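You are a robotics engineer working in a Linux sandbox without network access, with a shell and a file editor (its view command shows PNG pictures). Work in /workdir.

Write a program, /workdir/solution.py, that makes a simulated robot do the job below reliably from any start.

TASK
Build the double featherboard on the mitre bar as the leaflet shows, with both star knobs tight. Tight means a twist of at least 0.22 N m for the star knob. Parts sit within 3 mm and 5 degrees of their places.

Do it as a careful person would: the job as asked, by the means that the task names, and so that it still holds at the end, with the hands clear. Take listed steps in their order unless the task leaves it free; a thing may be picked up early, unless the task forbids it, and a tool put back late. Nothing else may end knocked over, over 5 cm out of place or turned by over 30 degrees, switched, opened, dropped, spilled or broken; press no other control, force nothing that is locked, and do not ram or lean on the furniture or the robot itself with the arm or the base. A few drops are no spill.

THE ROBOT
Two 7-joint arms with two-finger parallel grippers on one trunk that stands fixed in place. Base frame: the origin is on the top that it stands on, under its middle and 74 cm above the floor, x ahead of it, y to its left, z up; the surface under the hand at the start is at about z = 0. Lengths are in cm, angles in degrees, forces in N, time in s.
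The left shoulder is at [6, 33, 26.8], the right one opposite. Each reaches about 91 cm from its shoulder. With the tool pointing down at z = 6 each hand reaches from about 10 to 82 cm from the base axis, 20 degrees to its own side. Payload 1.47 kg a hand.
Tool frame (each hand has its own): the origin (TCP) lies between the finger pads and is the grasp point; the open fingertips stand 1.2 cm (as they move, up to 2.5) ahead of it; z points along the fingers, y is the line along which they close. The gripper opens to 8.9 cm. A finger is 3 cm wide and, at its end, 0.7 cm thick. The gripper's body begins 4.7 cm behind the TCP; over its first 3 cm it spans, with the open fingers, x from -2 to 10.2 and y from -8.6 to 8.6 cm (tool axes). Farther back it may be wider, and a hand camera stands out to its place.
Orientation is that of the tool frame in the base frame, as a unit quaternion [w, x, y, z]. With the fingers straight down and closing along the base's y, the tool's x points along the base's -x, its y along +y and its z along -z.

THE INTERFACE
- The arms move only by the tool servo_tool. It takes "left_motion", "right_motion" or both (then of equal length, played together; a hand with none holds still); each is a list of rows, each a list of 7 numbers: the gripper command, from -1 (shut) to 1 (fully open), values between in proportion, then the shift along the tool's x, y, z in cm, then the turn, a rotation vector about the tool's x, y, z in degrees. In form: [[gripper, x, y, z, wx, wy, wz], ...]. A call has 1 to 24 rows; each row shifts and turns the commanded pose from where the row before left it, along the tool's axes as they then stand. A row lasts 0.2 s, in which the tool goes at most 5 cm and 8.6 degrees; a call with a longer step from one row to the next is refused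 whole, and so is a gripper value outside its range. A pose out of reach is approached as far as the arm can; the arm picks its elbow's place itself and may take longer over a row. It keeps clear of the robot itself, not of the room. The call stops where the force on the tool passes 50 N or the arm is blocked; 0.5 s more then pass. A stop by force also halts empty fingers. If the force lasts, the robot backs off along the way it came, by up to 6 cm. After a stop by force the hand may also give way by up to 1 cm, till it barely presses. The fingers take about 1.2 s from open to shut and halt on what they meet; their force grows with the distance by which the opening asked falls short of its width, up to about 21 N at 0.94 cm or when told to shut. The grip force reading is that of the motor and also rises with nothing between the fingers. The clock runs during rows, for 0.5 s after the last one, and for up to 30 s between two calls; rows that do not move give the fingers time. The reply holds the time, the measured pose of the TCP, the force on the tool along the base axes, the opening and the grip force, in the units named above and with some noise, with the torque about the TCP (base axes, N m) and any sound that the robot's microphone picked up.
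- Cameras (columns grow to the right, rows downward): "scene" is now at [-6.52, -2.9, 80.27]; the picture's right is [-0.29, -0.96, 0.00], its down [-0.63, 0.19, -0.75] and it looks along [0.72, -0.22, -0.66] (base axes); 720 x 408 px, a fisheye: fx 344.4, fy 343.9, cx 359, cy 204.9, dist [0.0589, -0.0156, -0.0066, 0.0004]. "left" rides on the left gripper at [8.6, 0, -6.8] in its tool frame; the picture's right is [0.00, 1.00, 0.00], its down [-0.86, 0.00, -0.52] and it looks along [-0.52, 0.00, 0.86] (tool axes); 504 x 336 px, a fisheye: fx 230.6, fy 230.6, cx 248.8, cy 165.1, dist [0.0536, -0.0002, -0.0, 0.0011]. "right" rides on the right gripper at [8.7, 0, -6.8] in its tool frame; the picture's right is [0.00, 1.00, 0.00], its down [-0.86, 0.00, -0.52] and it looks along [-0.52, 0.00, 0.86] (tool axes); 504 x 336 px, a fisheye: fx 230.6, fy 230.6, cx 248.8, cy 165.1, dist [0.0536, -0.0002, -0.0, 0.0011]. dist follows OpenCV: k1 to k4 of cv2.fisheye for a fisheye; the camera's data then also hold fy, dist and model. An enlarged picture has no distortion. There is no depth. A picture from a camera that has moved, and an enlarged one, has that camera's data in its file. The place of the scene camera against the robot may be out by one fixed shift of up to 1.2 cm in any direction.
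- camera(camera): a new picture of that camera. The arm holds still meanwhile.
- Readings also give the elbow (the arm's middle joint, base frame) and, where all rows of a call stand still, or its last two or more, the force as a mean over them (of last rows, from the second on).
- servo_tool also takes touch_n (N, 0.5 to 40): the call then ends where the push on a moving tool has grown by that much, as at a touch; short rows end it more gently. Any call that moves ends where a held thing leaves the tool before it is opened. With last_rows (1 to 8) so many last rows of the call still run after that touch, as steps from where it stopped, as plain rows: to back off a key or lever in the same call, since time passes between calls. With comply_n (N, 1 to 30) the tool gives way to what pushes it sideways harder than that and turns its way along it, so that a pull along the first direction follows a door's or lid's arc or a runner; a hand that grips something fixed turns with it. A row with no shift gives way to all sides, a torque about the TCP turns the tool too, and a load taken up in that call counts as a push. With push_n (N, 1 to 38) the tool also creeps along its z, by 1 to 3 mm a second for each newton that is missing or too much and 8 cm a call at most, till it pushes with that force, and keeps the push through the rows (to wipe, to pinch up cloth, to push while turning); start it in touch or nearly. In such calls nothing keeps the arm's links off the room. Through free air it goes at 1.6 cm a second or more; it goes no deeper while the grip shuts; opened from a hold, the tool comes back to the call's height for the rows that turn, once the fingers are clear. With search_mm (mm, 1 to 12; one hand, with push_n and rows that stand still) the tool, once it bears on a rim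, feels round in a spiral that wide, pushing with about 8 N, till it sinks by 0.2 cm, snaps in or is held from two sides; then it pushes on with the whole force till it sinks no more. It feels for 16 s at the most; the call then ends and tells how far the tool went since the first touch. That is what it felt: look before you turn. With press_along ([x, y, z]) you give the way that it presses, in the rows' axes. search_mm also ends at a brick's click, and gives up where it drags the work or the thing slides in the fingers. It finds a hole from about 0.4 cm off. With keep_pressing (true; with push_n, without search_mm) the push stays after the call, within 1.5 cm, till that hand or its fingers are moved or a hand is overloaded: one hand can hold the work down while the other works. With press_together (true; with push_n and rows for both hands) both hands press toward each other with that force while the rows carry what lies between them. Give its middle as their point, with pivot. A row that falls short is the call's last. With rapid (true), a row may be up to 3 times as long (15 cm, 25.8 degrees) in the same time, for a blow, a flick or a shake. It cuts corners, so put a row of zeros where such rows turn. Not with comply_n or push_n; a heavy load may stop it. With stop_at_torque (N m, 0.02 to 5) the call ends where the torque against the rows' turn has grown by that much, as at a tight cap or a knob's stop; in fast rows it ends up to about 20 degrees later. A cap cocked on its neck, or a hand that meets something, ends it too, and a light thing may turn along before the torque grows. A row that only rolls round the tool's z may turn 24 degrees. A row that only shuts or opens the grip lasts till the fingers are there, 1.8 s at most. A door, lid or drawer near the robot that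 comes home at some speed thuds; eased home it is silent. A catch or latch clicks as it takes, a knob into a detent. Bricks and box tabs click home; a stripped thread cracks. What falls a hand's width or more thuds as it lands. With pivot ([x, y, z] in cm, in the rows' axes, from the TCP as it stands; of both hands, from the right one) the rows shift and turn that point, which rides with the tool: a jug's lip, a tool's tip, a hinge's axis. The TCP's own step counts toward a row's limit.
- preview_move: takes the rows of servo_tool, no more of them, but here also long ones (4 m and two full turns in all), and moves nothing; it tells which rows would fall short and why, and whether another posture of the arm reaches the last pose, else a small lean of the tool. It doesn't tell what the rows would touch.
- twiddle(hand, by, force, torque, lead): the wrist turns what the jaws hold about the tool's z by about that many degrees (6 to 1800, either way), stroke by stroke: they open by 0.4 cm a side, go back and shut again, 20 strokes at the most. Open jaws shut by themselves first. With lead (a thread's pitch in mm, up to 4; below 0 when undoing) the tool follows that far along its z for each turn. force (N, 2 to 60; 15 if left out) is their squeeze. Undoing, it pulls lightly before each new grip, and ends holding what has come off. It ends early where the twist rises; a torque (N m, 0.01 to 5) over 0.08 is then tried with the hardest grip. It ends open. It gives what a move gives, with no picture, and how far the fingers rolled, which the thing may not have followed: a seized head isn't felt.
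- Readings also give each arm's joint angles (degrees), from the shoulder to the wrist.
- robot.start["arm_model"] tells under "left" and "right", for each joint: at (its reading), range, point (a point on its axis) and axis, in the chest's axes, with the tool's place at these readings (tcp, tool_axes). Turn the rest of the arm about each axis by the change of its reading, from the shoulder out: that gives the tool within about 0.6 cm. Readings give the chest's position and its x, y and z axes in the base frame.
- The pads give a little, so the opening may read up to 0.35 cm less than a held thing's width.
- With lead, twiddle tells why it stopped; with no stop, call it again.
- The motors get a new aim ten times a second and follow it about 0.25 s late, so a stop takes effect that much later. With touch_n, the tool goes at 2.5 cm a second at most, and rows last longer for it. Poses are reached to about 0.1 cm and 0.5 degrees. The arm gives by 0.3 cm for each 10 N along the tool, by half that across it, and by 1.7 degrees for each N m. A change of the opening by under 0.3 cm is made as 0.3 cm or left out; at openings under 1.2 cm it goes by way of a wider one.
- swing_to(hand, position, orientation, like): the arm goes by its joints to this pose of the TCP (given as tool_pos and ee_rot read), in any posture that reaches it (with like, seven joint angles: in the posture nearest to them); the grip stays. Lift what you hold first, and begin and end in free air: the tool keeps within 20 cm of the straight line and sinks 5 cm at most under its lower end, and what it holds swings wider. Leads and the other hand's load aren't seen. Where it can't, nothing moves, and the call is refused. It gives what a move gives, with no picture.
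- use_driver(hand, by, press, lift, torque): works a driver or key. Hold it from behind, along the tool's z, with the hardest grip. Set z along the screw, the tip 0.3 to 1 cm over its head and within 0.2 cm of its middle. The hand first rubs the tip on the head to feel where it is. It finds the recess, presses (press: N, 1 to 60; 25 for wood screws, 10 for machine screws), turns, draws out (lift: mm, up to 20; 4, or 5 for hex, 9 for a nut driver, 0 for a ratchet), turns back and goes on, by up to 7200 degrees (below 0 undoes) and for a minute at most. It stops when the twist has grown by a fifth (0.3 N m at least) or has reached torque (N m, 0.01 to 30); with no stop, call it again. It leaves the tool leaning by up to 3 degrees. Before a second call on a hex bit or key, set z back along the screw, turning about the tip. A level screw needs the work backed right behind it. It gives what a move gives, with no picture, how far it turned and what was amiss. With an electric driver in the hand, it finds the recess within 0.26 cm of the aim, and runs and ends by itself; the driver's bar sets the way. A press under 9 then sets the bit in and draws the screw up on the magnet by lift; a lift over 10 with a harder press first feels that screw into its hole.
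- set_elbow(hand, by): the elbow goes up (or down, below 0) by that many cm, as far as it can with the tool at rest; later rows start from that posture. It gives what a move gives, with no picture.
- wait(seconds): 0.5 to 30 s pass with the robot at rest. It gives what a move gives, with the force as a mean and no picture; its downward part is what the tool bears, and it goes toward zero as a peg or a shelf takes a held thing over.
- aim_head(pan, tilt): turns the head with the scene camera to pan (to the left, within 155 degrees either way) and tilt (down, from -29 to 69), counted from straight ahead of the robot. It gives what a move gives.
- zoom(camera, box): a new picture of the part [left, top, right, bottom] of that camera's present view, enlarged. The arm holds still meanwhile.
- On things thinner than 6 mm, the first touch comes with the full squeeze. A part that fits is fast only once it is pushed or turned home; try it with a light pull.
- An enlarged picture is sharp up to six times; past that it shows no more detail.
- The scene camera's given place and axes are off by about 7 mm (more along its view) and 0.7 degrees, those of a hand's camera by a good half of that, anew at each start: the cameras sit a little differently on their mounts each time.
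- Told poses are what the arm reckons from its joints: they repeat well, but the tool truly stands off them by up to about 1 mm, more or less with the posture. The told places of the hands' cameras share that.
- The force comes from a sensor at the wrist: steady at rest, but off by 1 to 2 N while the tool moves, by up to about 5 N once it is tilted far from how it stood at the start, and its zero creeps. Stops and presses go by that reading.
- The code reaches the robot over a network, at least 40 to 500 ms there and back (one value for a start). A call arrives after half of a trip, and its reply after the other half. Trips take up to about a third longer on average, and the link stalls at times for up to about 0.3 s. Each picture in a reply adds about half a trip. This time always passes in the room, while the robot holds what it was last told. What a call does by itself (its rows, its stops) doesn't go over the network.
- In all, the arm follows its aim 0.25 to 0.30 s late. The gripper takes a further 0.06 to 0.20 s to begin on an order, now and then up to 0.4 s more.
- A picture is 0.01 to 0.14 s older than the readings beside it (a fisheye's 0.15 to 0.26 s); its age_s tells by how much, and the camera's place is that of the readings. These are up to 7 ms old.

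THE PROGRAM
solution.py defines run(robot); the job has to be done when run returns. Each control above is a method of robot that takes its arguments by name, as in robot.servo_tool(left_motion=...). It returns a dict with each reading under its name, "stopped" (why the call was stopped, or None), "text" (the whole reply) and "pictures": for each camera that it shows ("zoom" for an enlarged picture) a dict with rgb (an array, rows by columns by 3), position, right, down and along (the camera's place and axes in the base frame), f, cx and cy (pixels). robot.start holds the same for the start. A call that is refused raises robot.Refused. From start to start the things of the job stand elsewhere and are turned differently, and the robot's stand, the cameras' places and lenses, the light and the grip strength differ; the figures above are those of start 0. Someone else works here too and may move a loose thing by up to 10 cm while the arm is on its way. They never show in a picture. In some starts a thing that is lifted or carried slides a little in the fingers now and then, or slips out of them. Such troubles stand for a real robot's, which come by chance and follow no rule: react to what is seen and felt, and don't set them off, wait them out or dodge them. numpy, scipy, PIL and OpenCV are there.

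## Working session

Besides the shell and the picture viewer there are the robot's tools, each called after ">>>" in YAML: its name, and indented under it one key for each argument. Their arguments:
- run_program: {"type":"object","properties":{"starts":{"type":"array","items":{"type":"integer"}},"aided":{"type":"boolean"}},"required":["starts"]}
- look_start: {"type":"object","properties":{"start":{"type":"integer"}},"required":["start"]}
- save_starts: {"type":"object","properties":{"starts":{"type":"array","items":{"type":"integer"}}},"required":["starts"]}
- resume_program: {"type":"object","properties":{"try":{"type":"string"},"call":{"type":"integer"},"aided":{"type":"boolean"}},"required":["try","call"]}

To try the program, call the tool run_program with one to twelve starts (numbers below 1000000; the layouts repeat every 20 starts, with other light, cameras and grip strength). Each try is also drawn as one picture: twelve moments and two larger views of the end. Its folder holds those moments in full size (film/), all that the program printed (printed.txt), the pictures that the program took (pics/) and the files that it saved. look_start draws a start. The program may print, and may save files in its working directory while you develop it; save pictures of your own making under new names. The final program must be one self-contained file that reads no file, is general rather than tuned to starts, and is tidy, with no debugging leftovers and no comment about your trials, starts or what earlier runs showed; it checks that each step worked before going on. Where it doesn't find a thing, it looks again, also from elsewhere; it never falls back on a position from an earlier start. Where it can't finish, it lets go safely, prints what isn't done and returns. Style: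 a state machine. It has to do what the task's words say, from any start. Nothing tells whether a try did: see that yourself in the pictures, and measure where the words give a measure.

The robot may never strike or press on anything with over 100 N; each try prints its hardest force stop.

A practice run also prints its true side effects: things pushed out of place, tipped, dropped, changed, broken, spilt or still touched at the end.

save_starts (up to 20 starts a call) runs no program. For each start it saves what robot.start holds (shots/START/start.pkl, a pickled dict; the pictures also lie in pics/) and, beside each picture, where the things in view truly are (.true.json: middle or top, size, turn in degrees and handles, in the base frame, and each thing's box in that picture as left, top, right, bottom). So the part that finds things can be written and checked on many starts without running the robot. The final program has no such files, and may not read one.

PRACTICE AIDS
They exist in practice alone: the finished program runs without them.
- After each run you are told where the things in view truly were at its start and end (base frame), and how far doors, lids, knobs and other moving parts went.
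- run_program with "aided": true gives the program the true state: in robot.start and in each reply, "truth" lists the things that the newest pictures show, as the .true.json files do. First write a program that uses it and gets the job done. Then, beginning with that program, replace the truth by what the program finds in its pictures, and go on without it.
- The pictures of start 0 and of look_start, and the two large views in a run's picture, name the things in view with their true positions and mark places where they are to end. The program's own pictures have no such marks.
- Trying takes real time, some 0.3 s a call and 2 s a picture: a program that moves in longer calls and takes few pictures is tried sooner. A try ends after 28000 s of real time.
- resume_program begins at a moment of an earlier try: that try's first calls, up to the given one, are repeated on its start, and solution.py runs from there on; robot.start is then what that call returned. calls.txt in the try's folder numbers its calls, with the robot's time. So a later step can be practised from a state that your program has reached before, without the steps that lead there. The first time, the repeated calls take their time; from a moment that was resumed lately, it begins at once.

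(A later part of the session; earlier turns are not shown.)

```bash
cd /workdir; R=runs/063_start7802; grep -v "^   truth" $R/trace.txt | grep -n -i "passed\|50 N\|blocked\|overload" | cut -c1-330; grep -v "^   truth" $R/trace.txt | grep "stopped" | grep -v "changed by as much" | cut -c1-330 | head
```

```text
386:386 servo_tool left 695.6 [28.52, 8.63, 5.54] F [-0.4, -0.2, 0.3] T [0.03, -0.06, -0.01] w 0.0 e 27.21 j4 156.1 j7 105.5 g 15.4 stopped in row 1 (left hand): the force on the tool passed its limit at 50 N (the readings are from after the stop); the commanded pose is now the measured one ['stops so far: 1, the hardest at 50 N
387:387 servo_tool left 697.0 [28.53, 8.61, 5.56] F [-0.5, -0.3, 1.0] T [0.02, -0.07, -0.01] w 1.2 e 27.21 j4 156.1 j7 105.5 g 0.2  ['stops so far: 1, the hardest at 50 N']
388:388 servo_tool left 698.0 [28.53, 8.61, 5.56] F [-0.5, -0.3, 1.0] T [0.02, -0.07, -0.01] w 1.2 e 27.21 j4 156.1 j7 105.5 g 0.0  ['stops so far: 1, the hardest at 50 N']
389:389 servo_tool left 700.6 [28.5, 8.57, 16.13] F [-0.7, -0.2, 0.2] T [0.04, -0.09, -0.01] w 1.2 e 28.28 j4 148.9 j7 99.1 g 0.1  ['stops so far: 1, the hardest at 50 N']
390:390 servo_tool left 702.2 [28.53, 8.61, 20.1] F [-0.4, -0.3, 0.3] T [0.05, -0.05, 0.0] w 1.2 e 28.69 j4 144.7 j7 99.0 g 0.0  ['stops so far: 1, the hardest at 50 N']
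391:391 swing_to left 703.9 [28.29, 9.59, 19.98] F [-0.5, -0.6, 0.1] T [0.11, -0.06, -0.01] w 1.2 e 28.19 j4 146.1 j7 126.4 g 0.0  ['stops so far: 1, the hardest at 50 N']
392:392 servo_tool left 706.1 [28.3, 9.5, 19.97] F [-0.5, -0.5, 0.4] T [0.09, -0.06, 0.0] w 8.87 e 28.19 j4 146.0 j7 126.6 g 0.0  ['stops so far: 1, the hardest at 50 N']
394:394 swing_to left 713.0 [28.53, 9.84, 19.97] F [-0.3, -0.4, 0.3] T [0.07, -0.03, 0.0] w 8.87 e 27.19 j4 150.8 j7 -80.4 g 0.1  ['stops so far: 1, the hardest at 50 N']
395:395 servo_tool left 714.8 [28.53, 9.84, 19.96] F [-0.5, -0.5, 0.4] T [0.08, -0.06, 0.01] w 4.05 e 27.19 j4 150.8 j7 -80.4 g 0.1  ['stops so far: 1, the hardest at 50 N']
396:396 servo_tool left 716.0 [28.51, 9.85, 15.0] F [-0.6, 0.3, 0.3] T [-0.03, -0.07, 0.01] w 4.05 e 27.32 j4 155.7 j7 -82.0 g 0.0  ['stops so far: 1, the hardest at 50 N']
397:397 servo_tool left 719.2 [28.52, 9.87, 9.06] F [-0.3, -0.2, 0.6] T [0.04, -0.04, 0.0] w 4.05 e 26.69 j4 159.6 j7 -85.0 g 0.0  ['stops so far: 1, the hardest at 50 N']
398:398 servo_tool left 720.4 [28.5, 9.88, 9.04] F [-0.4, -0.3, 0.5] T [0.06, -0.04, 0.01] w 4.05 e 26.8 j4 159.7 j7 -85.1 g 0.1  ['stops so far: 1, the hardest at 50 N']
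400:400 servo_tool left 723.1 [28.53, 9.86, 20.06] F [-0.4, -0.3, 0.1] T [0.05, -0.05, -0.01] w 4.05 e 27.29 j4 150.8 j7 -80.3 g 0.1  ['stops so far: 1, the hardest at 50 N']
401:401 swing_to left 725.3 [27.88, 9.36, 19.96] F [-0.2, -0.3, 0.2] T [0.06, -0.02, -0.01] w 4.05 e 28.2 j4 146.0 j7 -23.3 g 0.1  ['stops so far: 1, the hardest at 50 N']
402:402 servo_tool left 726.5 [27.84, 9.37, 15.02] F [-0.4, -0.1, 0.3] T [0.03, -0.05, 0.0] w 4.05 e 27.92 j4 151.2 j7 -23.1 g 0.0  ['stops so far: 1, the hardest at 50 N']
403:403 servo_tool left 729.9 [27.86, 9.37, 8.89] F [-0.2, -0.1, 0.7] T [0.02, -0.03, 0.0] w 4.05 e 26.89 j4 155.8 j7 -22.2 g 0.1  ['stops so far: 1, the hardest at 50 N']
404:404 servo_tool left 732.5 [27.89, 9.35, 5.44] F [-0.8, -0.6, 0.4] T [0.09, -0.11, 0.0] w 4.05 e 26.61 j4 157.4 j7 -18.7 g 0.1  ['stops so far: 1, the hardest at 50 N']
405:405 servo_tool left 734.3 [27.9, 9.36, 5.48] F [-0.3, 0.0, 1.6] T [0.03, -0.04, 0.0] w 0.0 e 26.61 j4 157.5 j7 -18.8 g 16.0  ['stops so far: 1, the hardest at 50 N']
406:406 servo_tool left 735.7 [27.93, 9.26, 5.54] F [-1.0, 0.5, 6.1] T [0.03, -0.08, 0.0] w 1.16 e 26.61 j4 157.4 j7 -18.8 g 0.0  ['stops so far: 1, the hardest at 50 N']
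407:407 servo_tool left 736.7 [27.93, 9.26, 5.54] F [-0.9, 0.5, 6.1] T [0.02, -0.08, 0.0] w 1.16 e 26.61 j4 157.4 j7 -18.8 g 0.1  ['stops so far: 1, the hardest at 50 N']
408:408 servo_tool left 739.2 [27.85, 9.37, 16.04] F [-0.3, 0.0, 0.3] T [0.01, -0.03, -0.01] w 1.2 e 28.11 j4 150.5 j7 -23.1 g 0.1  ['stops so far: 1, the hardest at 50 N']
409:409 servo_tool left 740.9 [27.84, 9.35, 20.01] F [-0.3, 0.0, 0.4] T [0.0, -0.04, -0.01] w 1.2 e 28.31 j4 146.1 j7 -23.3 g 0.1  ['stops so far: 1, the hardest at 50 N']
410:410 swing_to left 744.6 [28.5, 8.69, 20.01] F [-0.2, -0.2, 0.2] T [0.04, -0.02, 0.0] w 1.2 e 28.5 j4 144.8 j7 113.5 g 0.1  ['stops so far: 1, the hardest at 50 N']
411:411 servo_tool left 746.6 [28.5, 8.69, 20.0] F [-0.2, 0.0, 0.3] T [0.0, -0.01, 0.0] w 8.87 e 28.5 j4 144.8 j7 113.4 g 0.1  ['stops so far: 1, the hardest at 50 N']
413:413 swing_to left 753.1 [28.62, 9.78, 19.97] F [-0.7, -0.3, 0.5] T [0.06, -0.09, 0.01] w 8.87 e 27.19 j4 150.6 j7 -80.2 g 0.0  ['stops so far: 1, the hardest at 50 N']
414:414 servo_tool left 754.9 [28.62, 9.77, 19.97] F [-0.9, -0.3, 0.5] T [0.06, -0.12, 0.01] w 3.95 e 27.19 j4 150.6 j7 -80.2 g 0.1  ['stops so far: 1, the hardest at 50 N']
415:415 servo_tool left 756.1 [28.62, 9.84, 15.0] F [-0.4, 0.0, 0.3] T [0.02, -0.05, 0.01] w 3.95 e 27.29 j4 155.6 j7 -81.9 g 0.1  ['stops so far: 1, the hardest at 50 N']
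416:416 servo_tool left 759.4 [28.63, 9.87, 9.01] F [-0.8, -0.1, 0.4] T [0.03, -0.1, 0.01] w 3.95 e 26.82 j4 159.5 j7 -84.9 g 0.1  ['stops so far: 1, the hardest at 50 N']
417:417 servo_tool left 760.5 [28.62, 9.86, 9.03] F [-0.5, -0.4, 0.3] T [0.07, -0.06, 0.01] w 3.95 e 26.8 j4 159.5 j7 -84.9 g 0.0  ['stops so far: 1, the hardest at 50 N']
419:419 servo_tool left 763.3 [28.57, 9.92, 19.98] F [-0.5, -0.3, 0.5] T [0.06, -0.06, 0.0] w 3.95 e 27.29 j4 150.8 j7 -80.3 g 0.0  ['stops so far: 1, the hardest at 50 N']
420:420 swing_to left 765.0 [29.24, 9.38, 19.96] F [-0.5, -0.4, 0.5] T [0.06, -0.06, 0.0] w 3.95 e 27.3 j4 144.5 j7 -114.5 g 0.0  ['stops so far: 1, the hardest at 50 N']
421:421 servo_tool left 766.2 [29.24, 9.32, 14.99] F [-0.8, -0.1, 0.2] T [0.02, -0.1, 0.0] w 3.95 e 26.89 j4 149.4 j7 -114.5 g 0.1  ['stops so far: 1, the hardest at 50 N']
422:422 servo_tool left 769.7 [29.25, 9.3, 8.88] F [-0.9, -0.1, 0.4] T [0.01, -0.12, 0.0] w 3.95 e 26.4 j4 154.0 j7 -112.6 g 0.1  ['stops so far: 1, the hardest at 50 N']
423:423 servo_tool left 772.2 [29.26, 9.33, 5.37] F [-0.5, 0.0, 0.4] T [-0.01, -0.07, 0.0] w 3.95 e 26.4 j4 156.0 j7 -107.9 g 0.1  ['stops so far: 1, the hardest at 50 N']
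424:424 servo_tool left 773.9 [29.3, 9.29, 5.47] F [-0.7, 0.6, 3.5] T [0.02, 0.0, -0.01] w 0.0 e 26.4 j4 155.9 j7 -108.1 g 15.8  ['stops so far: 1, the hardest at 50 N']
425:425 servo_tool left 775.4 [29.39, 9.17, 5.56] F [-0.7, -0.5, 5.4] T [-0.06, -0.11, 0.01] w 1.16 e 26.51 j4 155.7 j7 -108.1 g 0.1  ['stops so far: 1, the hardest at 50 N']
426:426 servo_tool left 776.4 [29.39, 9.17, 5.56] F [-0.5, -0.6, 5.5] T [-0.05, -0.08, 0.0] w 1.16 e 26.51 j4 155.7 j7 -108.1 g 0.1  ['stops so far: 1, the hardest at 50 N']
427:427 servo_tool left 779.0 [29.25, 9.35, 16.04] F [-0.6, -0.3, 0.2] T [0.05, -0.08, 0.0] w 1.2 e 27.21 j4 148.9 j7 -114.3 g 0.1  ['stops so far: 1, the hardest at 50 N']
428:428 servo_tool left 780.7 [29.3, 9.39, 20.0] F [-0.9, 0.0, 0.3] T [0.0, -0.13, 0.0] w 1.2 e 27.3 j4 144.7 j7 -114.7 g 0.0  ['stops so far: 1, the hardest at 50 N']
429:429 swing_to left 786.1 [28.64, 8.71, 19.99] F [-0.5, -0.1, 0.2] T [0.01, -0.07, 0.0] w 1.2 e 28.49 j4 144.8 j7 113.5 g 0.2  ['stops so far: 1, the hardest at 50 N']
430:430 servo_tool left 788.1 [28.62, 8.71, 19.97] F [-0.6, 0.0, 0.3] T [0.01, -0.08, 0.0] w 8.87 e 28.49 j4 144.8 j7 113.5 g 0.0  ['stops so far: 1, the hardest at 50 N']
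432:432 swing_to left 794.8 [28.63, 9.89, 20.01] F [-0.7, 0.0, 0.4] T [0.01, -0.09, 0.01] w 8.87 e 27.18 j4 150.8 j7 -80.2 g 0.1  ['stops so far: 1, the hardest at 50 N']
433:433 servo_tool left 796.6 [28.62, 9.89, 20.0] F [-0.7, -0.1, 0.5] T [0.02, -0.09, 0.01] w 3.95 e 27.18 j4 150.9 j7 -80.2 g 0.1  ['stops so far: 1, the hardest at 50 N']
434:434 servo_tool left 797.8 [28.51, 9.94, 15.01] F [-0.7, -0.2, 0.2] T [0.04, -0.09, 0.01] w 3.95 e 27.29 j4 155.9 j7 -81.8 g 0.2  ['stops so far: 1, the hardest at 50 N']
435:435 servo_tool left 801.0 [28.55, 9.99, 9.06] F [-0.8, -0.2, 0.8] T [0.05, -0.11, 0.02] w 3.95 e 26.82 j4 159.9 j7 -84.9 g 0.1  ['stops so far: 1, the hardest at 50 N']
436:436 servo_tool left 802.3 [28.54, 9.98, 9.08] F [-0.9, -0.2, 0.7] T [0.05, -0.12, 0.02] w 3.95 e 26.8 j4 159.9 j7 -84.9 g 0.1  ['stops so far: 1, the hardest at 50 N']
438:438 servo_tool left 805.0 [28.5, 9.97, 20.03] F [-0.5, -0.4, 0.6] T [0.08, -0.06, 0.0] w 3.95 e 27.41 j4 151.0 j7 -80.5 g 0.1  ['stops so far: 1, the hardest at 50 N']
439:439 swing_to left 809.8 [28.54, 8.76, 20.0] F [-0.9, -0.1, 0.4] T [0.01, -0.12, 0.0] w 3.95 e 28.5 j4 145.0 j7 113.1 g 0.0  ['stops so far: 1, the hardest at 50 N']
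440:440 servo_tool left 811.0 [28.55, 8.74, 14.99] F [-0.8, -0.1, 0.5] T [0.02, -0.11, 0.0] w 3.95 e 28.1 j4 150.0 j7 113.3 g 0.0  ['stops so far: 1, the hardest at 50 N']
441:441 servo_tool left 814.5 [28.54, 8.77, 8.91] F [-0.7, -0.3, 0.3] T [0.04, -0.08, 0.0] w 3.95 e 27.31 j4 154.5 j7 115.7 g 0.0  ['stops so far: 1, the hardest at 50 N']
442:442 servo_tool left 817.0 [28.52, 8.74, 5.39] F [-0.7, -0.3, 0.2] T [0.05, -0.09, 0.0] w 3.95 e 27.11 j4 156.3 j7 120.4 g 0.0  ['stops so far: 1, the hardest at 50 N']
443:443 servo_tool left 818.6 [28.55, 8.76, 5.47] F [-1.0, 0.9, 3.8] T [0.02, -0.05, 0.0] w 0.0 e 27.1 j4 156.3 j7 120.3 g 15.8  ['stops so far: 1, the hardest at 50 N']
444:444 servo_tool left 820.1 [28.62, 8.7, 5.56] F [-1.2, 0.7, 6.2] T [0.03, -0.08, 0.0] w 1.16 e 27.1 j4 156.1 j7 120.3 g 0.2  ['stops so far: 1, the hardest at 50 N']
445:445 servo_tool left 821.1 [28.62, 8.7, 5.56] F [-1.3, 0.7, 6.0] T [0.04, -0.1, 0.0] w 1.16 e 27.1 j4 156.1 j7 120.3 g 0.0  ['stops so far: 1, the hardest at 50 N']
446:446 servo_tool left 823.7 [28.53, 8.77, 16.0] F [-0.5, 0.2, 0.3] T [-0.02, -0.06, -0.01] w 1.2 e 28.29 j4 149.2 j7 113.8 g 0.0  ['stops so far: 1, the hardest at 50 N']
447:447 servo_tool left 825.3 [28.5, 8.76, 20.01] F [-0.6, 0.1, 0.5] T [-0.02, -0.09, 0.0] w 1.2 e 28.61 j4 145.0 j7 113.8 g 0.1  ['stops so far: 1, the hardest at 50 N']
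448:448 swing_to left 826.9 [28.07, 9.55, 20.0] F [-0.7, -0.2, 0.4] T [0.03, -0.1, 0.0] w 1.2 e 28.08 j4 146.2 j7 141.4 g 0.0  ['stops so far: 1, the hardest at 50 N']
449:449 servo_tool left 828.9 [28.08, 9.52, 20.01] F [-0.6, -0.2, 0.5] T [0.05, -0.09, 0.0] w 8.87 e 28.08 j4 146.1 j7 141.3 g 0.0  ['stops so far: 1, the hardest at 50 N']
451:451 swing_to left 836.1 [28.52, 9.95, 20.0] F [-0.6, -0.1, 0.2] T [0.01, -0.09, 0.01] w 8.87 e 27.21 j4 150.7 j7 -80.3 g 0.1  ['stops so far: 1, the hardest at 50 N']
452:452 servo_tool left 837.9 [28.53, 9.93, 20.01] F [-0.4, -0.1, 0.2] T [0.02, -0.05, 0.0] w 4.01 e 27.21 j4 150.7 j7 -80.2 g 0.1  ['stops so far: 1, the hardest at 50 N']
453:453 servo_tool left 839.0 [28.53, 9.95, 15.02] F [-0.6, -0.3, 0.3] T [0.05, -0.08, 0.01] w 4.01 e 27.31 j4 155.7 j7 -81.9 g 0.0  ['stops so far: 1, the hardest at 50 N']
454:454 servo_tool left 842.2 [28.51, 9.93, 9.06] F [-0.8, 0.1, 0.5] T [0.01, -0.11, 0.01] w 4.01 e 26.69 j4 159.6 j7 -84.8 g 0.0  ['stops so far: 1, the hardest at 50 N']
455:455 servo_tool left 843.4 [28.5, 9.95, 9.04] F [-0.8, -0.1, 0.5] T [0.03, -0.12, 0.02] w 4.01 e 26.69 j4 159.7 j7 -84.8 g 0.0  ['stops so far: 1, the hardest at 50 N']
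457:457 servo_tool left 846.2 [28.46, 9.96, 19.98] F [-0.6, -0.3, 0.2] T [0.06, -0.08, 0.0] w 4.01 e 27.39 j4 151.1 j7 -80.2 g 0.0  ['stops so far: 1, the hardest at 50 N']
458:458 swing_to left 851.6 [28.19, 9.55, 20.02] F [-0.7, -0.2, 0.7] T [0.04, -0.1, 0.0] w 4.01 e 28.01 j4 146.1 j7 140.7 g 0.2  ['stops so far: 1, the hardest at 50 N']
459:459 servo_tool left 852.8 [28.13, 9.55, 15.03] F [-0.7, -0.5, 0.4] T [0.07, -0.08, -0.01] w 4.01 e 27.6 j4 151.2 j7 140.6 g 0.0  ['stops so far: 1, the hardest at 50 N']
460:460 servo_tool left 856.2 [28.07, 9.54, 8.88] F [-0.5, -0.1, 0.8] T [0.01, -0.06, 0.0] w 4.01 e 26.79 j4 155.9 j7 141.7 g 0.0  ['stops so far: 1, the hardest at 50 N']
461:461 servo_tool left 858.8 [28.12, 9.58, 5.4] F [-0.7, 0.2, 0.5] T [-0.03, -0.09, 0.0] w 4.01 e 26.4 j4 157.6 j7 144.6 g 0.0  ['stops so far: 1, the hardest at 50 N']
462:462 servo_tool left 860.6 [28.1, 9.56, 5.47] F [-0.8, 0.3, 3.6] T [-0.02, -0.07, 0.0] w 0.0 e 26.39 j4 157.6 j7 144.5 g 15.4  ['stops so far: 1, the hardest at 50 N']
463:463 servo_tool left 861.9 [28.18, 9.51, 5.54] F [-0.9, 0.7, 5.7] T [0.01, -0.12, 0.0] w 1.16 e 26.39 j4 157.5 j7 144.5 g 0.1  ['stops so far: 1, the hardest at 50 N']
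464:464 servo_tool left 863.0 [28.18, 9.51, 5.54] F [-0.6, 0.7, 5.7] T [-0.01, -0.08, 0.0] w 1.16 e 26.39 j4 157.5 j7 144.5 g 0.0  ['stops so far: 1, the hardest at 50 N']
465:465 servo_tool left 865.6 [28.07, 9.51, 16.02] F [-0.6, -0.4, 0.5] T [0.06, -0.08, -0.01] w 1.2 e 27.78 j4 150.6 j7 140.7 g 0.0  ['stops so far: 1, the hardest at 50 N']
466:466 servo_tool left 867.3 [28.1, 9.55, 20.05] F [-0.2, 0.3, 0.3] T [-0.03, -0.03, 0.0] w 1.2 e 28.09 j4 146.3 j7 140.8 g 0.0  ['stops so far: 1, the hardest at 50 N']
467:467 swing_to left 869.7 [29.23, 9.39, 20.0] F [-0.8, 0.0, 0.2] T [0.01, -0.11, 0.01] w 1.2 e 28.4 j4 144.8 j7 67.2 g 0.0  ['stops so far: 1, the hardest at 50 N']
468:468 servo_tool left 871.9 [29.22, 9.43, 19.97] F [-0.9, 0.0, 0.2] T [0.01, -0.12, 0.0] w 8.87 e 28.4 j4 144.9 j7 67.2 g 0.1  ['stops so far: 1, the hardest at 50 N']
470:470 swing_to left 877.3 [28.6, 9.93, 19.96] F [-0.6, 0.0, 0.7] T [0.03, -0.07, 0.01] w 8.87 e 27.3 j4 150.9 j7 -80.6 g 0.1  ['stops so far: 1, the hardest at 50 N']
471:471 servo_tool left 879.2 [28.6, 9.92, 19.95] F [-0.6, 0.0, 0.6] T [0.02, -0.08, 0.01] w 3.95 e 27.3 j4 150.9 j7 -80.5 g 0.0  ['stops so far: 1, the hardest at 50 N']
472:472 servo_tool left 880.5 [28.6, 9.91, 15.04] F [-0.7, 0.2, 1.0] T [0.0, -0.1, 0.01] w 3.95 e 27.3 j4 155.9 j7 -82.1 g 0.0  ['stops so far: 1, the hardest at 50 N']
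473:473 servo_tool left 883.7 [28.62, 9.96, 9.03] F [-0.8, -0.1, 0.5] T [0.03, -0.11, 0.02] w 3.95 e 26.79 j4 159.7 j7 -85.2 g 0.1  ['stops so far: 1, the hardest at 50 N']
474:474 servo_tool left 884.9 [28.61, 9.94, 9.05] F [-0.7, -0.1, 0.3] T [0.02, -0.1, 0.02] w 3.95 e 26.8 j4 159.7 j7 -85.2 g 0.0  ['stops so far: 1, the hardest at 50 N']
476:476 servo_tool left 887.7 [28.6, 9.99, 20.02] F [-0.4, -0.3, 0.1] T [0.05, -0.05, -0.01] w 3.95 e 27.31 j4 151.0 j7 -80.6 g 0.1  ['stops so far: 1, the hardest at 50 N']
477:477 swing_to left 891.6 [29.19, 9.36, 20.06] F [-0.7, -0.3, 0.4] T [0.05, -0.1, 0.0] w 3.95 e 28.3 j4 144.9 j7 67.2 g 0.2  ['stops so far: 1, the hardest at 50 N']
478:478 servo_tool left 892.9 [29.17, 9.33, 15.01] F [-0.4, -0.1, 0.6] T [0.03, -0.05, 0.0] w 3.95 e 28.0 j4 150.1 j7 67.6 g 0.1  ['stops so far: 1, the hardest at 50 N']
479:479 servo_tool left 896.3 [29.14, 9.39, 8.86] F [-0.5, -0.1, 0.4] T [0.02, -0.06, 0.01] w 3.95 e 27.39 j4 154.7 j7 69.8 g 0.1  ['stops so far: 1, the hardest at 50 N']
480:480 servo_tool left 898.9 [29.2, 9.28, 5.38] F [-0.5, -0.4, 0.5] T [0.06, -0.06, 0.0] w 3.95 e 27.42 j4 156.4 j7 74.8 g 0.0  ['stops so far: 1, the hardest at 50 N']
481:481 servo_tool left 900.7 [29.21, 9.32, 5.47] F [-1.5, 0.5, 4.7] T [0.03, -0.08, -0.01] w 0.0 e 27.39 j4 156.4 j7 74.6 g 15.9  ['stops so far: 1, the hardest at 50 N']
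482:482 servo_tool left 902.3 [29.22, 9.27, 5.54] F [-0.2, -0.5, 2.9] T [-0.06, -0.06, 0.01] w 1.16 e 27.3 j4 156.3 j7 74.5 g 0.0  ['stops so far: 1, the hardest at 50 N']
< truncated lines 88-199 >
...28.81, -11.56, 18.96] F [-0.3, 1.5, 0.4] T [-0.22, -0.06, 0.01] w 0.0 e -29.5 j4 149.7 j7 -69.6 g 16.4  ['stops so far: 1, the hardest at 50 N']
618:618 servo_tool right 1263.4 [28.81, -11.56, 18.96] F [-0.6, 1.7, 0.3] T [-0.25, -0.11, 0.01] w 0.0 e -29.5 j4 149.7 j7 -69.6 g 17.6  ['stops so far: 1, the hardest at 50 N']
619:619 servo_tool right 1264.8 [28.81, -11.56, 18.96] F [-0.5, 1.9, 0.3] T [-0.27, -0.1, 0.01] w 1.2 e -29.5 j4 149.7 j7 -69.6 g 0.0  ['stops so far: 1, the hardest at 50 N']
620:620 servo_tool right 1266.8 [28.81, -11.56, 18.95] F [-0.7, 1.4, 0.1] T [-0.21, -0.11, 0.01] w 8.87 e -29.5 j4 149.7 j7 -69.6 g 0.0  ['stops so far: 1, the hardest at 50 N']
621:621 servo_tool right 1267.8 [28.76, -11.63, 20.0] F [-0.8, 1.6, 0.4] T [-0.23, -0.14, -0.01] w 8.87 e -29.59 j4 148.6 j7 -69.6 g 0.0  ['stops so far: 1, the hardest at 50 N']
622:622 swing_to right 1269.4 [28.61, -3.03, 20.02] F [-0.7, 1.2, 0.6] T [-0.18, -0.12, 0.01] w 8.87 e -30.01 j4 137.8 j7 -52.4 g 0.1  ['stops so far: 1, the hardest at 50 N']
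623:623 servo_tool right 1270.6 [28.55, -3.05, 15.99] F [-0.6, 1.9, 0.5] T [-0.28, -0.1, 0.01] w 8.87 e -29.61 j4 141.9 j7 -50.9 g 0.1  ['stops so far: 1, the hardest at 50 N']
624:624 servo_tool right 1271.8 [28.56, -3.06, 16.01] F [-0.4, 1.6, 0.6] T [-0.25, -0.07, 0.01] w 8.87 e -29.61 j4 141.9 j7 -50.9 g 0.1  ['stops so far: 1, the hardest at 50 N']
627:627 servo_tool right 1274.6 [28.55, -3.07, 19.99] F [-1.0, 1.6, 0.6] T [-0.22, -0.16, 0.01] w 8.87 e -30.18 j4 138.0 j7 -52.1 g 0.1  ['stops so far: 1, the hardest at 50 N']
628:628 swing_to right 1278.7 [28.77, -11.67, 22.99] F [-0.8, 1.7, 0.7] T [-0.26, -0.14, 0.01] w 8.87 e -25.8 j4 143.6 j7 103.7 g 0.1  ['stops so far: 1, the hardest at 50 N']
629:629 servo_tool right 1279.9 [28.77, -11.66, 22.99] F [-0.6, 1.7, 0.9] T [-0.26, -0.11, 0.01] w 8.87 e -25.8 j4 143.6 j7 103.7 g 0.1  ['stops so far: 1, the hardest at 50 N']
632:632 swing_to right 1291.7 [32.35, -15.62, 20.0] F [-0.6, 1.5, 0.8] T [-0.26, -0.1, 0.01] w 8.87 e -26.31 j4 151.1 j7 91.4 g 0.0  ['stops so far: 1, the hardest at 50 N']
633:633 servo_tool right 1293.0 [32.35, -15.59, 20.02] F [-0.5, 1.7, 0.8] T [-0.28, -0.1, 0.01] w 8.87 e -26.31 j4 151.1 j7 91.5 g 0.0  ['stops so far: 1, the hardest at 50 N']
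635:635 servo_tool right 1297.0 [32.3, -16.4, 19.99] F [-0.4, 1.5, 0.5] T [-0.25, -0.07, -0.01] w 8.87 e -27.5 j4 155.3 j7 82.5 g 0.1  ['stops so far: 1, the hardest at 50 N']
636:636 servo_tool right 1298.6 [32.29, -16.44, 19.98] F [-0.4, 1.6, 0.8] T [-0.27, -0.07, -0.01] w 5.17 e -27.5 j4 155.3 j7 82.5 g 0.0  ['stops so far: 1, the hardest at 50 N']
637:637 servo_tool right 1299.8 [32.32, -16.45, 14.97] F [-0.3, 1.4, 0.5] T [-0.22, -0.07, 0.01] w 5.17 e -27.89 j4 160.1 j7 78.6 g 0.0  ['stops so far: 1, the hardest at 50 N']
638:638 servo_tool right 1303.4 [32.25, -16.47, 8.41] F [-0.5, 1.6, 0.6] T [-0.26, -0.09, 0.0] w 5.17 e -28.8 j4 163.7 j7 71.4 g 0.0  ['stops so far: 1, the hardest at 50 N']
639:639 servo_tool right 1304.6 [32.26, -16.48, 8.42] F [-0.5, 1.6, 1.0] T [-0.28, -0.09, -0.01] w 5.17 e -28.79 j4 163.7 j7 71.4 g 0.1  ['stops so far: 1, the hardest at 50 N']
641:641 servo_tool right 1306.5 [32.24, -16.48, 8.42] F [-0.4, 1.6, 0.9] T [-0.26, -0.09, 0.0] w 5.21 e -28.79 j4 164.0 j7 72.2 g 0.1  ['stops so far: 1, the hardest at 50 N']
642:642 servo_tool right 1309.1 [32.25, -15.3, 5.15] F [-0.7, 1.3, 0.6] T [-0.23, -0.11, -0.02] w 5.17 e -29.38 j4 163.1 j7 68.2 g 0.1  ['stops so far: 1, the hardest at 50 N']
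643:643 servo_tool right 1311.0 [32.32, -15.3, 5.23] F [-1.6, 1.7, 4.0] T [-0.27, -0.06, -0.01] w 4.01 e -29.38 j4 163.0 j7 69.0 g 21.8  ['stops so far: 1, the hardest at 50 N']
644:644 servo_tool right 1317.1 [32.26, -15.32, 7.11] F [-0.8, 1.4, 0.3] T [-0.22, -0.12, -0.03] w 4.01 e -29.11 j4 163.3 j7 72.5 g 21.4  ['stops so far: 1, the hardest at 50 N']
645:645 servo_tool right 1319.1 [32.27, -15.28, 20.05] F [-0.8, 1.4, 0.4] T [-0.23, -0.14, -0.02] w 4.01 e -27.69 j4 154.9 j7 85.6 g 13.9  ['stops so far: 1, the hardest at 50 N']
646:646 swing_to right 1325.0 [25.76, -20.63, 19.98] F [-0.7, 1.3, 0.4] T [-0.2, -0.12, 0.01] w 3.95 e -27.91 j4 159.3 j7 -144.8 g 21.7  ['stops so far: 1, the hardest at 50 N']
647:647 swing_to right 1327.2 [25.81, -20.7, 20.01] F [-0.9, 1.9, -0.2] T [-0.15, -0.08, 0.15] w 3.95 e -32.31 j4 135.8 j7 -158.7 g 21.2  ['stops so far: 1, the hardest at 50 N']
648:648 servo_tool right 1328.2 [25.76, -20.72, 17.51] F [-0.8, 1.6, 0.2] T [-0.14, -0.13, 0.13] w 3.95 e -33.4 j4 137.3 j7 -158.8 g 20.8  ['stops so far: 1, the hardest at 50 N']
649:649 servo_tool right 1329.4 [25.76, -20.65, 14.94] F [-0.8, 2.0, 0.5] T [-0.21, -0.16, 0.17] w 3.95 e -34.71 j4 138.4 j7 -158.6 g 21.1  ['stops so far: 1, the hardest at 50 N']
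650:650 servo_tool right 1330.4 [25.73, -20.65, 12.41] F [-0.9, 1.4, 0.4] T [-0.15, -0.15, 0.11] w 3.95 e -35.99 j4 139.3 j7 -158.4 g 21.0  ['stops so far: 1, the hardest at 50 N']
651:651 servo_tool right 1331.3 [25.73, -20.65, 9.94] F [-1.0, 1.7, 0.2] T [-0.16, -0.13, 0.13] w 3.95 e -37.8 j4 139.7 j7 -157.3 g 21.3  ['stops so far: 1, the hardest at 50 N']
652:652 servo_tool right 1332.3 [25.7, -20.64, 7.38] F [-0.9, 2.1, 0.5] T [-0.21, -0.16, 0.18] w 3.95 e -39.1 j4 139.8 j7 -156.8 g 20.8  ['stops so far: 1, the hardest at 50 N']
653:653 servo_tool right 1336.3 [25.78, -20.68, 4.86] F [-0.6, 1.8, 1.5] T [-0.18, -0.13, 0.16] w 3.95 e -40.2 j4 139.2 j7 -156.3 g 20.4 stopped in row 15 (right hand): the force on the tool changed by as much as was asked; the commanded pose now lies on the row's line, as far along as the tool g ['stops so far: 1, the hardest a
654:654 servo_tool right 1337.7 [25.77, -20.68, 4.85] F [-1.0, 1.7, 0.7] T [-0.18, -0.17, 0.13] w 5.11 e -40.2 j4 139.3 j7 -156.3 g 0.0  ['stops so far: 1, the hardest at 50 N']
655:655 servo_tool right 1339.1 [27.15, -21.54, 5.69] F [-0.8, 1.8, 0.4] T [-0.17, -0.12, 0.15] w 5.11 e -40.41 j4 136.6 j7 -156.0 g 0.1  ['stops so far: 1, the hardest at 50 N']
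656:656 servo_tool right 1340.1 [27.67, -21.75, 6.03] F [-1.0, 1.8, 0.6] T [-0.19, -0.16, 0.14] w 5.11 e -40.41 j4 135.5 j7 -155.8 g 0.1  ['stops so far: 1, the hardest at 50 N']
657:657 servo_tool right 1341.3 [27.63, -21.75, 8.21] F [-1.0, 2.0, 0.6] T [-0.19, -0.15, 0.15] w 5.11 e -39.51 j4 135.9 j7 -156.1 g 0.1  ['stops so far: 1, the hardest at 50 N']
658:658 servo_tool right 1342.5 [27.67, -21.75, 10.42] F [-0.8, 1.6, 0.1] T [-0.13, -0.08, 0.12] w 5.11 e -38.51 j4 135.7 j7 -156.4 g 0.0  ['stops so far: 1, the hardest at 50 N']
659:659 servo_tool right 1343.7 [27.63, -21.73, 12.69] F [-1.1, 1.6, 0.6] T [-0.16, -0.15, 0.11] w 5.11 e -37.4 j4 135.4 j7 -156.8 g 0.1  ['stops so far: 1, the hardest at 50 N']
660:660 servo_tool right 1345.0 [27.61, -21.71, 14.87] F [-0.7, 1.6, 0.5] T [-0.16, -0.13, 0.14] w 5.11 e -36.2 j4 134.8 j7 -157.2 g 0.1  ['stops so far: 1, the hardest at 50 N']
661:661 servo_tool right 1346.0 [27.57, -21.71, 16.01] F [-1.1, 1.9, 0.9] T [-0.21, -0.19, 0.14] w 5.11 e -35.58 j4 134.4 j7 -157.4 g 0.1  ['stops so far: 1, the hardest at 50 N']
662:662 servo_tool right 1348.2 [27.62, -21.81, 18.06] F [-0.9, 1.7, 0.4] T [-0.15, -0.11, 0.12] w 5.11 e -34.61 j4 133.4 j7 -157.6 g 0.1  ['stops so far: 1, the hardest at 50 N']
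663:663 servo_tool right 1349.2 [27.64, -21.71, 20.05] F [-0.8, 1.5, 0.7] T [-0.16, -0.15, 0.11] w 5.11 e -33.72 j4 132.2 j7 -157.5 g 0.0  ['stops so far: 1, the hardest at 50 N']
664:664 swing_to right 1353.4 [24.93, -19.63, 20.02] F [-0.9, 1.7, 0.6] T [-0.25, -0.15, 0.02] w 5.11 e -26.99 j4 156.1 j7 7.1 g 0.1  ['stops so far: 1, the hardest at 50 N']
665:665 servo_tool right 1355.0 [24.93, -19.63, 20.02] F [-1.2, 1.6, 0.2] T [-0.24, -0.19, 0.03] w 8.87 e -26.99 j4 156.1 j7 7.0 g 0.0  ['stops so far: 1, the hardest at 50 N']
667:667 swing_to right 1360.8 [24.92, -20.06, 20.01] F [-0.7, 1.8, 0.4] T [-0.27, -0.11, 0.01] w 8.87 e -24.92 j4 158.9 j7 -70.1 g 0.1  ['stops so far: 1, the hardest at 50 N']
668:668 servo_tool right 1362.5 [24.92, -20.05, 20.01] F [-0.7, 1.4, 0.6] T [-0.21, -0.12, 0.01] w 5.07 e -24.92 j4 158.9 j7 -70.0 g 0.1  ['stops so far: 1, the hardest at 50 N']
669:669 servo_tool right 1363.6 [24.93, -20.11, 15.01] F [-0.9, 1.1, 0.8] T [-0.17, -0.15, 0.01] w 5.07 e -25.19 j4 165.3 j7 -70.5 g 0.0  ['stops so far: 1, the hardest at 50 N']
670:670 servo_tool right 1367.3 [24.9, -20.13, 8.58] F [-0.8, 1.2, 0.7] T [-0.2, -0.13, 0.01] w 5.07 e -27.91 j4 172.0 j7 -67.0 g 0.1  ['stops so far: 1, the hardest at 50 N']
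671:671 servo_tool right 1368.5 [24.91, -20.1, 8.61] F [-0.8, 1.4, 0.7] T [-0.22, -0.13, 0.01] w 5.07 e -27.9 j4 172.0 j7 -67.0 g 0.0  ['stops so far: 1, the hardest at 50 N']
673:673 servo_tool right 1370.2 [24.91, -20.1, 8.6] F [-1.2, 1.6, 0.7] T [-0.24, -0.19, 0.01] w 5.07 e -27.9 j4 172.0 j7 -67.0 g 0.0  ['stops so far: 1, the hardest at 50 N']
674:674 servo_tool right 1373.1 [24.94, -20.12, 5.13] F [-1.1, 1.4, 1.0] T [-0.22, -0.17, 0.01] w 5.07 e -30.9 j4 175.0 j7 -59.4 g 0.0  ['stops so far: 1, the hardest at 50 N']
675:675 servo_tool right 1374.7 [24.93, -20.12, 5.14] F [-1.1, 1.4, 0.9] T [-0.23, -0.17, 0.01] w 3.51 e -30.9 j4 175.0 j7 -59.4 g 21.6  ['stops so far: 1, the hardest at 50 N']
677:677 servo_tool right 1376.6 [24.96, -20.12, 6.61] F [-0.9, 1.3, 0.3] T [-0.19, -0.15, 0.02] w 3.51 e -31.41 j4 174.4 j7 -59.1 g 22.2  ['stops so far: 1, the hardest at 50 N']
678:678 servo_tool right 1378.7 [24.94, -20.16, 14.9] F [-0.8, 1.2, 0.3] T [-0.19, -0.14, 0.01] w 3.51 e -32.4 j4 167.2 j7 -58.5 g 22.0  ['stops so far: 1, the hardest at 50 N']
679:679 servo_tool right 1380.8 [28.61, -7.47, 14.86] F [-0.8, 1.6, 0.3] T [-0.22, -0.14, 0.02] w 3.51 e -29.88 j4 149.0 j7 -59.5 g 22.1  ['stops so far: 1, the hardest at 50 N']
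680:680 servo_tool right 1382.0 [28.59, -7.51, 14.88] F [-0.9, 1.0, 0.8] T [-0.15, -0.15, 0.01] w 3.51 e -29.88 j4 149.1 j7 -59.5 g 21.7  ['stops so far: 1, the hardest at 50 N']
682:682 servo_tool right 1383.6 [28.62, -7.58, 14.39] F [-1.0, 1.1, 0.6] T [-0.16, -0.16, 0.01] w 3.51 e -29.89 j4 149.6 j7 -59.5 g 22.2  ['stops so far: 1, the hardest at 50 N']
683:683 servo_tool right 1386.5 [28.57, -7.61, 13.23] F [-1.2, 2.1, 1.2] T [-0.31, -0.1, 0.02] w 3.51 e -29.7 j4 150.5 j7 -59.0 g 22.3 stopped in row 11 (right hand): the force on the tool changed by as much as was asked; the commanded pose now lies on the row's line, as far along as the tool g ['stops so far: 1, the hardest at 
684:684 servo_tool right 1392.1 [28.66, -7.49, 13.18] F [-2.2, 1.3, 4.4] T [-0.26, -0.09, 0.04] w 3.51 e -19.7 j4 146.9 j7 111.0 g 22.3  ['stops so far: 1, the hardest at 50 N']
685:685 servo_tool right 1393.1 [28.66, -7.49, 13.18] F [-1.3, 2.2, 1.2] T [-0.28, -0.15, -0.02] w 3.51 e -19.7 j4 146.9 j7 110.9 g 21.6  ['stops so far: 1, the hardest at 50 N']
686:686 servo_tool right 1394.6 [28.66, -7.49, 13.18] F [-1.2, 1.8, 1.0] T [-0.28, -0.15, -0.01] w 3.51 e -19.7 j4 146.9 j7 110.9 g 21.9  ['stops so far: 1, the hardest at 50 N']
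687:687 servo_tool right 1395.6 [28.65, -7.5, 13.18] F [-0.9, 2.3, -1.7] T [-0.24, -0.22, -0.01] w 3.51 e -19.79 j4 147.0 j7 110.9 g 22.0  ['stops so far: 1, the hardest at 50 N']
688:688 servo_tool right 1397.0 [28.65, -7.5, 13.18] F [-1.1, 1.4, -2.5] T [-0.22, -0.22, 0.0] w 3.51 e -19.7 j4 147.0 j7 110.9 g 21.6  ['stops so far: 1, the hardest at 50 N']
689:689 servo_tool right 1398.0 [28.65, -7.5, 13.18] F [-1.0, 1.4, -2.4] T [-0.24, -0.2, 0.0] w 3.51 e -19.7 j4 147.0 j7 110.9 g 21.5  ['stops so far: 1, the hardest at 50 N']
690:690 servo_tool right 1399.5 [28.66, -7.5, 13.18] F [-0.9, 1.4, 0.4] T [-0.22, -0.15, 0.02] w 4.71 e -19.7 j4 147.0 j7 110.9 g 0.1  ['stops so far: 1, the hardest at 50 N']
691:691 servo_tool right 1400.5 [28.65, -7.51, 13.17] F [-0.9, 1.4, 0.5] T [-0.21, -0.16, 0.02] w 4.71 e -19.7 j4 147.0 j7 111.3 g 0.1  ['stops so far: 1, the hardest at 50 N']
692:692 servo_tool right 1401.5 [28.64, -7.61, 13.17] F [-0.6, 1.3, 0.8] T [-0.2, -0.09, 0.01] w 4.67 e -19.8 j4 147.4 j7 111.3 g 0.0  ['stops so far: 1, the hardest at 50 N']
693:693 twiddle right 1466.7 [28.6, -7.57, 13.0] F [-0.7, 1.1, 0.3] T [-0.17, -0.12, 0.01] w 5.21 e -25.21 j4 149.1 j7 172.0 g 0.1  ['stops so far: 1, the hardest at 50 N', 'fingers rolled: 950.0', 'strokes: 6']
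694:694 twiddle right 1536.8 [28.45, -7.58, 12.74] F [-0.5, 1.7, 0.1] T [-0.26, -0.08, 0.02] w 5.21 e -31.92 j4 151.1 j7 52.0 g 0.0 the twist at the wrist rose to the torque asked for ['stops so far: 1, the hardest at 50 N', 'fingers rolled: 798.0', 'strokes: 7']
695:695 servo_tool right 1537.8 [28.45, -7.58, 12.74] F [-0.1, 1.3, -0.1] T [-0.2, -0.03, 0.01] w 5.21 e -31.92 j4 151.1 j7 52.0 g 0.0  ['stops so far: 1, the hardest at 50 N']
696:696 servo_tool right 1539.2 [28.44, -7.56, 16.02] F [-0.4, 1.1, -0.3] T [-0.16, -0.07, 0.02] w 5.21 e -32.71 j4 148.3 j7 51.3 g 0.1  ['stops so far: 1, the hardest at 50 N']
697:697 servo_tool right 1540.8 [28.46, -7.61, 16.06] F [-0.2, 0.8, 0.0] T [-0.12, -0.05, 0.02] w 8.87 e -32.71 j4 148.3 j7 51.2 g 0.1  ['stops so far: 1, the hardest at 50 N']
698:698 servo_tool right 1542.0 [28.45, -7.57, 20.03] F [-0.1, 0.9, 0.0] T [-0.14, -0.03, 0.02] w 8.87 e -33.39 j4 144.2 j7 50.8 g 0.0  ['stops so far: 1, the hardest at 50 N']
699:699 swing_to right 1545.2 [28.62, -3.03, 20.0] F [0.1, 0.9, 0.1] T [-0.13, 0.01, 0.02] w 8.87 e -29.99 j4 137.7 j7 -52.1 g 0.0  ['stops so far: 1, the hardest at 50 N']
700:700 servo_tool right 1546.4 [28.58, -3.0, 15.97] F [-0.5, 0.9, 0.4] T [-0.12, -0.08, 0.02] w 8.87 e -29.59 j4 141.7 j7 -50.5 g 0.0  ['stops so far: 1, the hardest at 50 N']
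701:701 servo_tool right 1547.6 [28.59, -3.01, 15.99] F [-0.2, 0.8, 0.6] T [-0.1, -0.04, 0.02] w 8.87 e -29.6 j4 141.8 j7 -50.5 g 0.1  ['stops so far: 1, the hardest at 50 N']
703:703 servo_tool right 1549.5 [28.66, -3.06, 20.01] F [-0.2, 1.1, 0.3] T [-0.17, -0.06, 0.02] w 8.87 e -30.21 j4 137.9 j7 -51.8 g 0.0  ['stops so far: 1, the hardest at 50 N']
704:704 swing_to right 1553.1 [35.58, -30.02, 24.02] F [-0.1, 0.9, 0.1] T [-0.14, -0.03, 0.02] w 8.87 e -25.79 j4 145.9 j7 81.9 g 0.0  ['stops so far: 1, the hardest at 50 N']
367 servo_tool left 655.2 [27.68, 7.93, 5.64] F [-0.7, -0.2, 1.8] T [0.05, -0.05, -0.02] w 0.0 e 26.91 j4 156.0 j7 150.4 g 15.3 stopped in row 1 (left hand): the held thing left the tool; the commanded pose is now the measured one 
386 servo_tool left 695.6 [28.52, 8.63, 5.54] F [-0.4, -0.2, 0.3] T [0.03, -0.06, -0.01] w 0.0 e 27.21 j4 156.1 j7 105.5 g 15.4 stopped in row 1 (left hand): the force on the tool passed its limit at 50 N (the readings are from after the stop); the commanded pose is now the measured one ['stops so far: 1, the hardest at 50 N']
500 servo_tool left 938.3 [27.86, 10.22, 5.22] F [-0.8, 0.4, 1.9] T [0.04, -0.08, 0.02] w 0.0 e 28.21 j4 165.3 j7 -125.0 g 17.7 stopped in row 1 (left hand): the held thing left the tool; the commanded pose is now the measured one ['stops so far: 1, the hardest at 50 N']
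```

```bash
cd /workdir; R=runs/063_start7802; awk '/DROP/{c++} c==2' $R/log.txt | grep -v "resting\|sunk\|> enter\|> miss\|> start_th\|loose  \[\]\|True} \[\]" | cut -c1-170 | head -90
```

```text
  #343 DROP 6.35 [('thick ', [28.4, -7.5, 9.3], -91.0, 0), ('thick ', [27.6, 8.0, 3.0], 91.0, 174)]
#343 the thick washer slipped in the fingers or out of them
#343 > recover 
#345 > verify 
  #352 studs <28.52 -2.97 2.00|0.0 0.0 0.1> True [-4.50 4.50] 0.80
  #353 verify <-0.03 0.04 0.02|0.0 0.0 0.0> 0.21 absent: [0.00]
#353 > choose thick washer
  #354 studs <28.52 -2.97 2.00|0.0 0.0 0.1> True [-4.50 4.50] 0.79
#354 > approach 
  #358 loose {'fallen': True} [thick <27.68 8.01 2.93|0.0 0.0 -0.0> m0.93 t1.60]
#364 > grasp 
#370 the fingers did not get hold of the thick washer
#370 > approach 
  #374 loose  [thick <28.63 8.77 3.13|0.0 0.0 0.0> m0.96 t2.31]
  #374 loose {'fallen': True} [thick <28.63 8.77 3.13|0.0 0.0 0.0> m0.96 t2.31]
  #374 grasp_for <28.63 9.20 5.59|7.9 7.8 -89.9> 4.00
#380 > grasp 
#389 the fingers did not get hold of the thick washer
#389 > approach 
  #393 loose  [thick <28.54 8.79 3.07|0.0 0.0 0.0> m0.95 t1.88]
  #393 loose {'fallen': True} [thick <28.54 8.79 3.07|0.0 0.0 0.0> m0.95 t1.88]
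  #393 grasp_for <28.54 9.22 5.59|7.9 7.8 -89.9> 4.00
#399 > grasp 
#408 the fingers did not get hold of the thick washer
#408 > approach 
  #412 loose  [thick <28.63 8.77 3.10|0.0 0.0 0.0> m0.93 t2.21]
  #412 loose {'fallen': True} [thick <28.63 8.77 3.10|0.0 0.0 0.0> m0.93 t2.21]
  #412 grasp_for <28.63 9.20 5.59|7.9 7.8 -89.9> 4.00
#418 > grasp 
#427 the fingers did not get hold of the thick washer
#427 > approach 
  #431 loose  [thick <28.58 8.86 3.07|0.0 0.0 0.0> m0.97 t2.21]
  #431 loose {'fallen': True} [thick <28.58 8.86 3.07|0.0 0.0 0.0> m0.97 t2.21]
  #431 grasp_for <28.58 9.29 5.59|7.9 7.8 -89.9> 4.00
#437 > grasp 
#446 the fingers did not get hold of the thick washer
#446 > approach 
  #450 loose  [thick <28.54 8.88 3.09|0.0 0.0 0.0> m0.96 t1.73]
  #450 loose {'fallen': True} [thick <28.54 8.88 3.09|0.0 0.0 0.0> m0.96 t1.73]
  #450 grasp_for <28.54 9.31 5.59|7.9 7.8 -89.9> 4.00
#456 > grasp 
#465 the fingers did not get hold of the thick washer
#465 > approach 
  #469 loose  [thick <28.61 8.85 3.06|0.0 0.0 0.0> m0.98 t2.69]
  #469 loose {'fallen': True} [thick <28.61 8.85 3.06|0.0 0.0 0.0> m0.98 t2.69]
  #469 grasp_for <28.61 9.27 5.59|7.9 7.8 -89.9> 4.00
#475 > grasp 
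#484 the fingers did not get hold of the thick washer
#484 > approach 
  #488 loose  [thick <27.90 9.68 2.01|0.0 0.0 0.0> m0.64 t0.55]
  #488 loose {'fallen': True} [thick <27.99 9.43 2.45|-24.2 23.9 87.7> m0.88 t0.55]
  #488 grasp_for <28.05 10.58 4.89|3.5 13.8 -103.3> 4.00
#494 > grasp 
  #494 grasp_for <27.82 10.12 5.03|19.5 11.6 -74.9> 4.00
#503 the fingers did not get hold of the thick washer
#503 > approach 
  #503 grasp_for <28.07 10.57 4.89|3.3 13.8 -103.3> 4.00
  #507 loose  [thick <28.10 10.08 2.02|0.0 0.0 0.0> m0.76 t0.58]
  #507 loose {'fallen': True} [thick <28.15 9.83 2.48|-18.9 19.1 88.5> m0.89 t0.58]
  #507 grasp_for <28.42 9.89 5.02|16.8 22.3 -103.4> 4.00
#513 the thick washer does not lie as it seemed
#513 > approach 
  #513 grasp_for <28.42 9.89 5.02|16.8 22.3 -103.4> 4.00
  #518 loose  [thick <35.96 10.50 3.19|0.0 0.0 0.0> m0.91 t1.38]
  #518 loose {'fallen': True} [thick <35.96 10.50 3.19|0.0 0.0 0.0> m0.91 t1.38]
#518 the thick washer has moved
#518 > choose thick washer
#518 > approach 
  #521 loose  [thick <36.14 10.24 3.15|0.0 0.0 0.0> m0.96 t1.35]
  #521 loose {'fallen': True} [thick <36.14 10.24 3.15|0.0 0.0 0.0> m0.96 t1.35]
#526 > grasp 
  #530 held <0.04 0.00 2.47|0.1 -0.0 -90.0> <0.04 -0.01 2.50|0.3 0.1 -90.0> 0.86 thick  ref
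#530 > carry 
  #535 held <0.04 -0.01 2.47|0.3 0.1 -90.0> <0.04 -0.02 2.49|-0.0 0.3 -90.0> 0.72 thick  
#537 > lower 
#538 > verify 
  #545 verify <0.06 -0.04 -0.04|0.0 0.0 -0.0> 0.62 absent: [0.00]
#545 thick washer fitted
  #546 studs <28.56 -3.10 2.00|0.0 0.0 -0.1> True [-4.50 4.50] 0.71
#546 > choose star knob
  #552 studs <28.56 -3.03 2.00|0.0 0.0 0.1> True [-4.50 4.50] 0.66
#552 > approach 
  #556 loose  [star k<29.56 -23.01 1.99|0.0 0.0 0.0> m0.94 t1.18]
#561 > grasp 
  #565 held <-0.02 -0.00 3.12|-0.1 0.1 90.1> <-0.01 0.01 3.08|0.2 0.0 89.8> 0.81 star k ref
#565 > carry 
  #572 held <-0.02 0.01 3.12|0.2 0.0 89.8> <-0.02 0.03 3.13|-0.1 0.2 89.5> 0.79 star k 
#580 > tighten 
  #585 tight 1750.00
#585 > verify 
```

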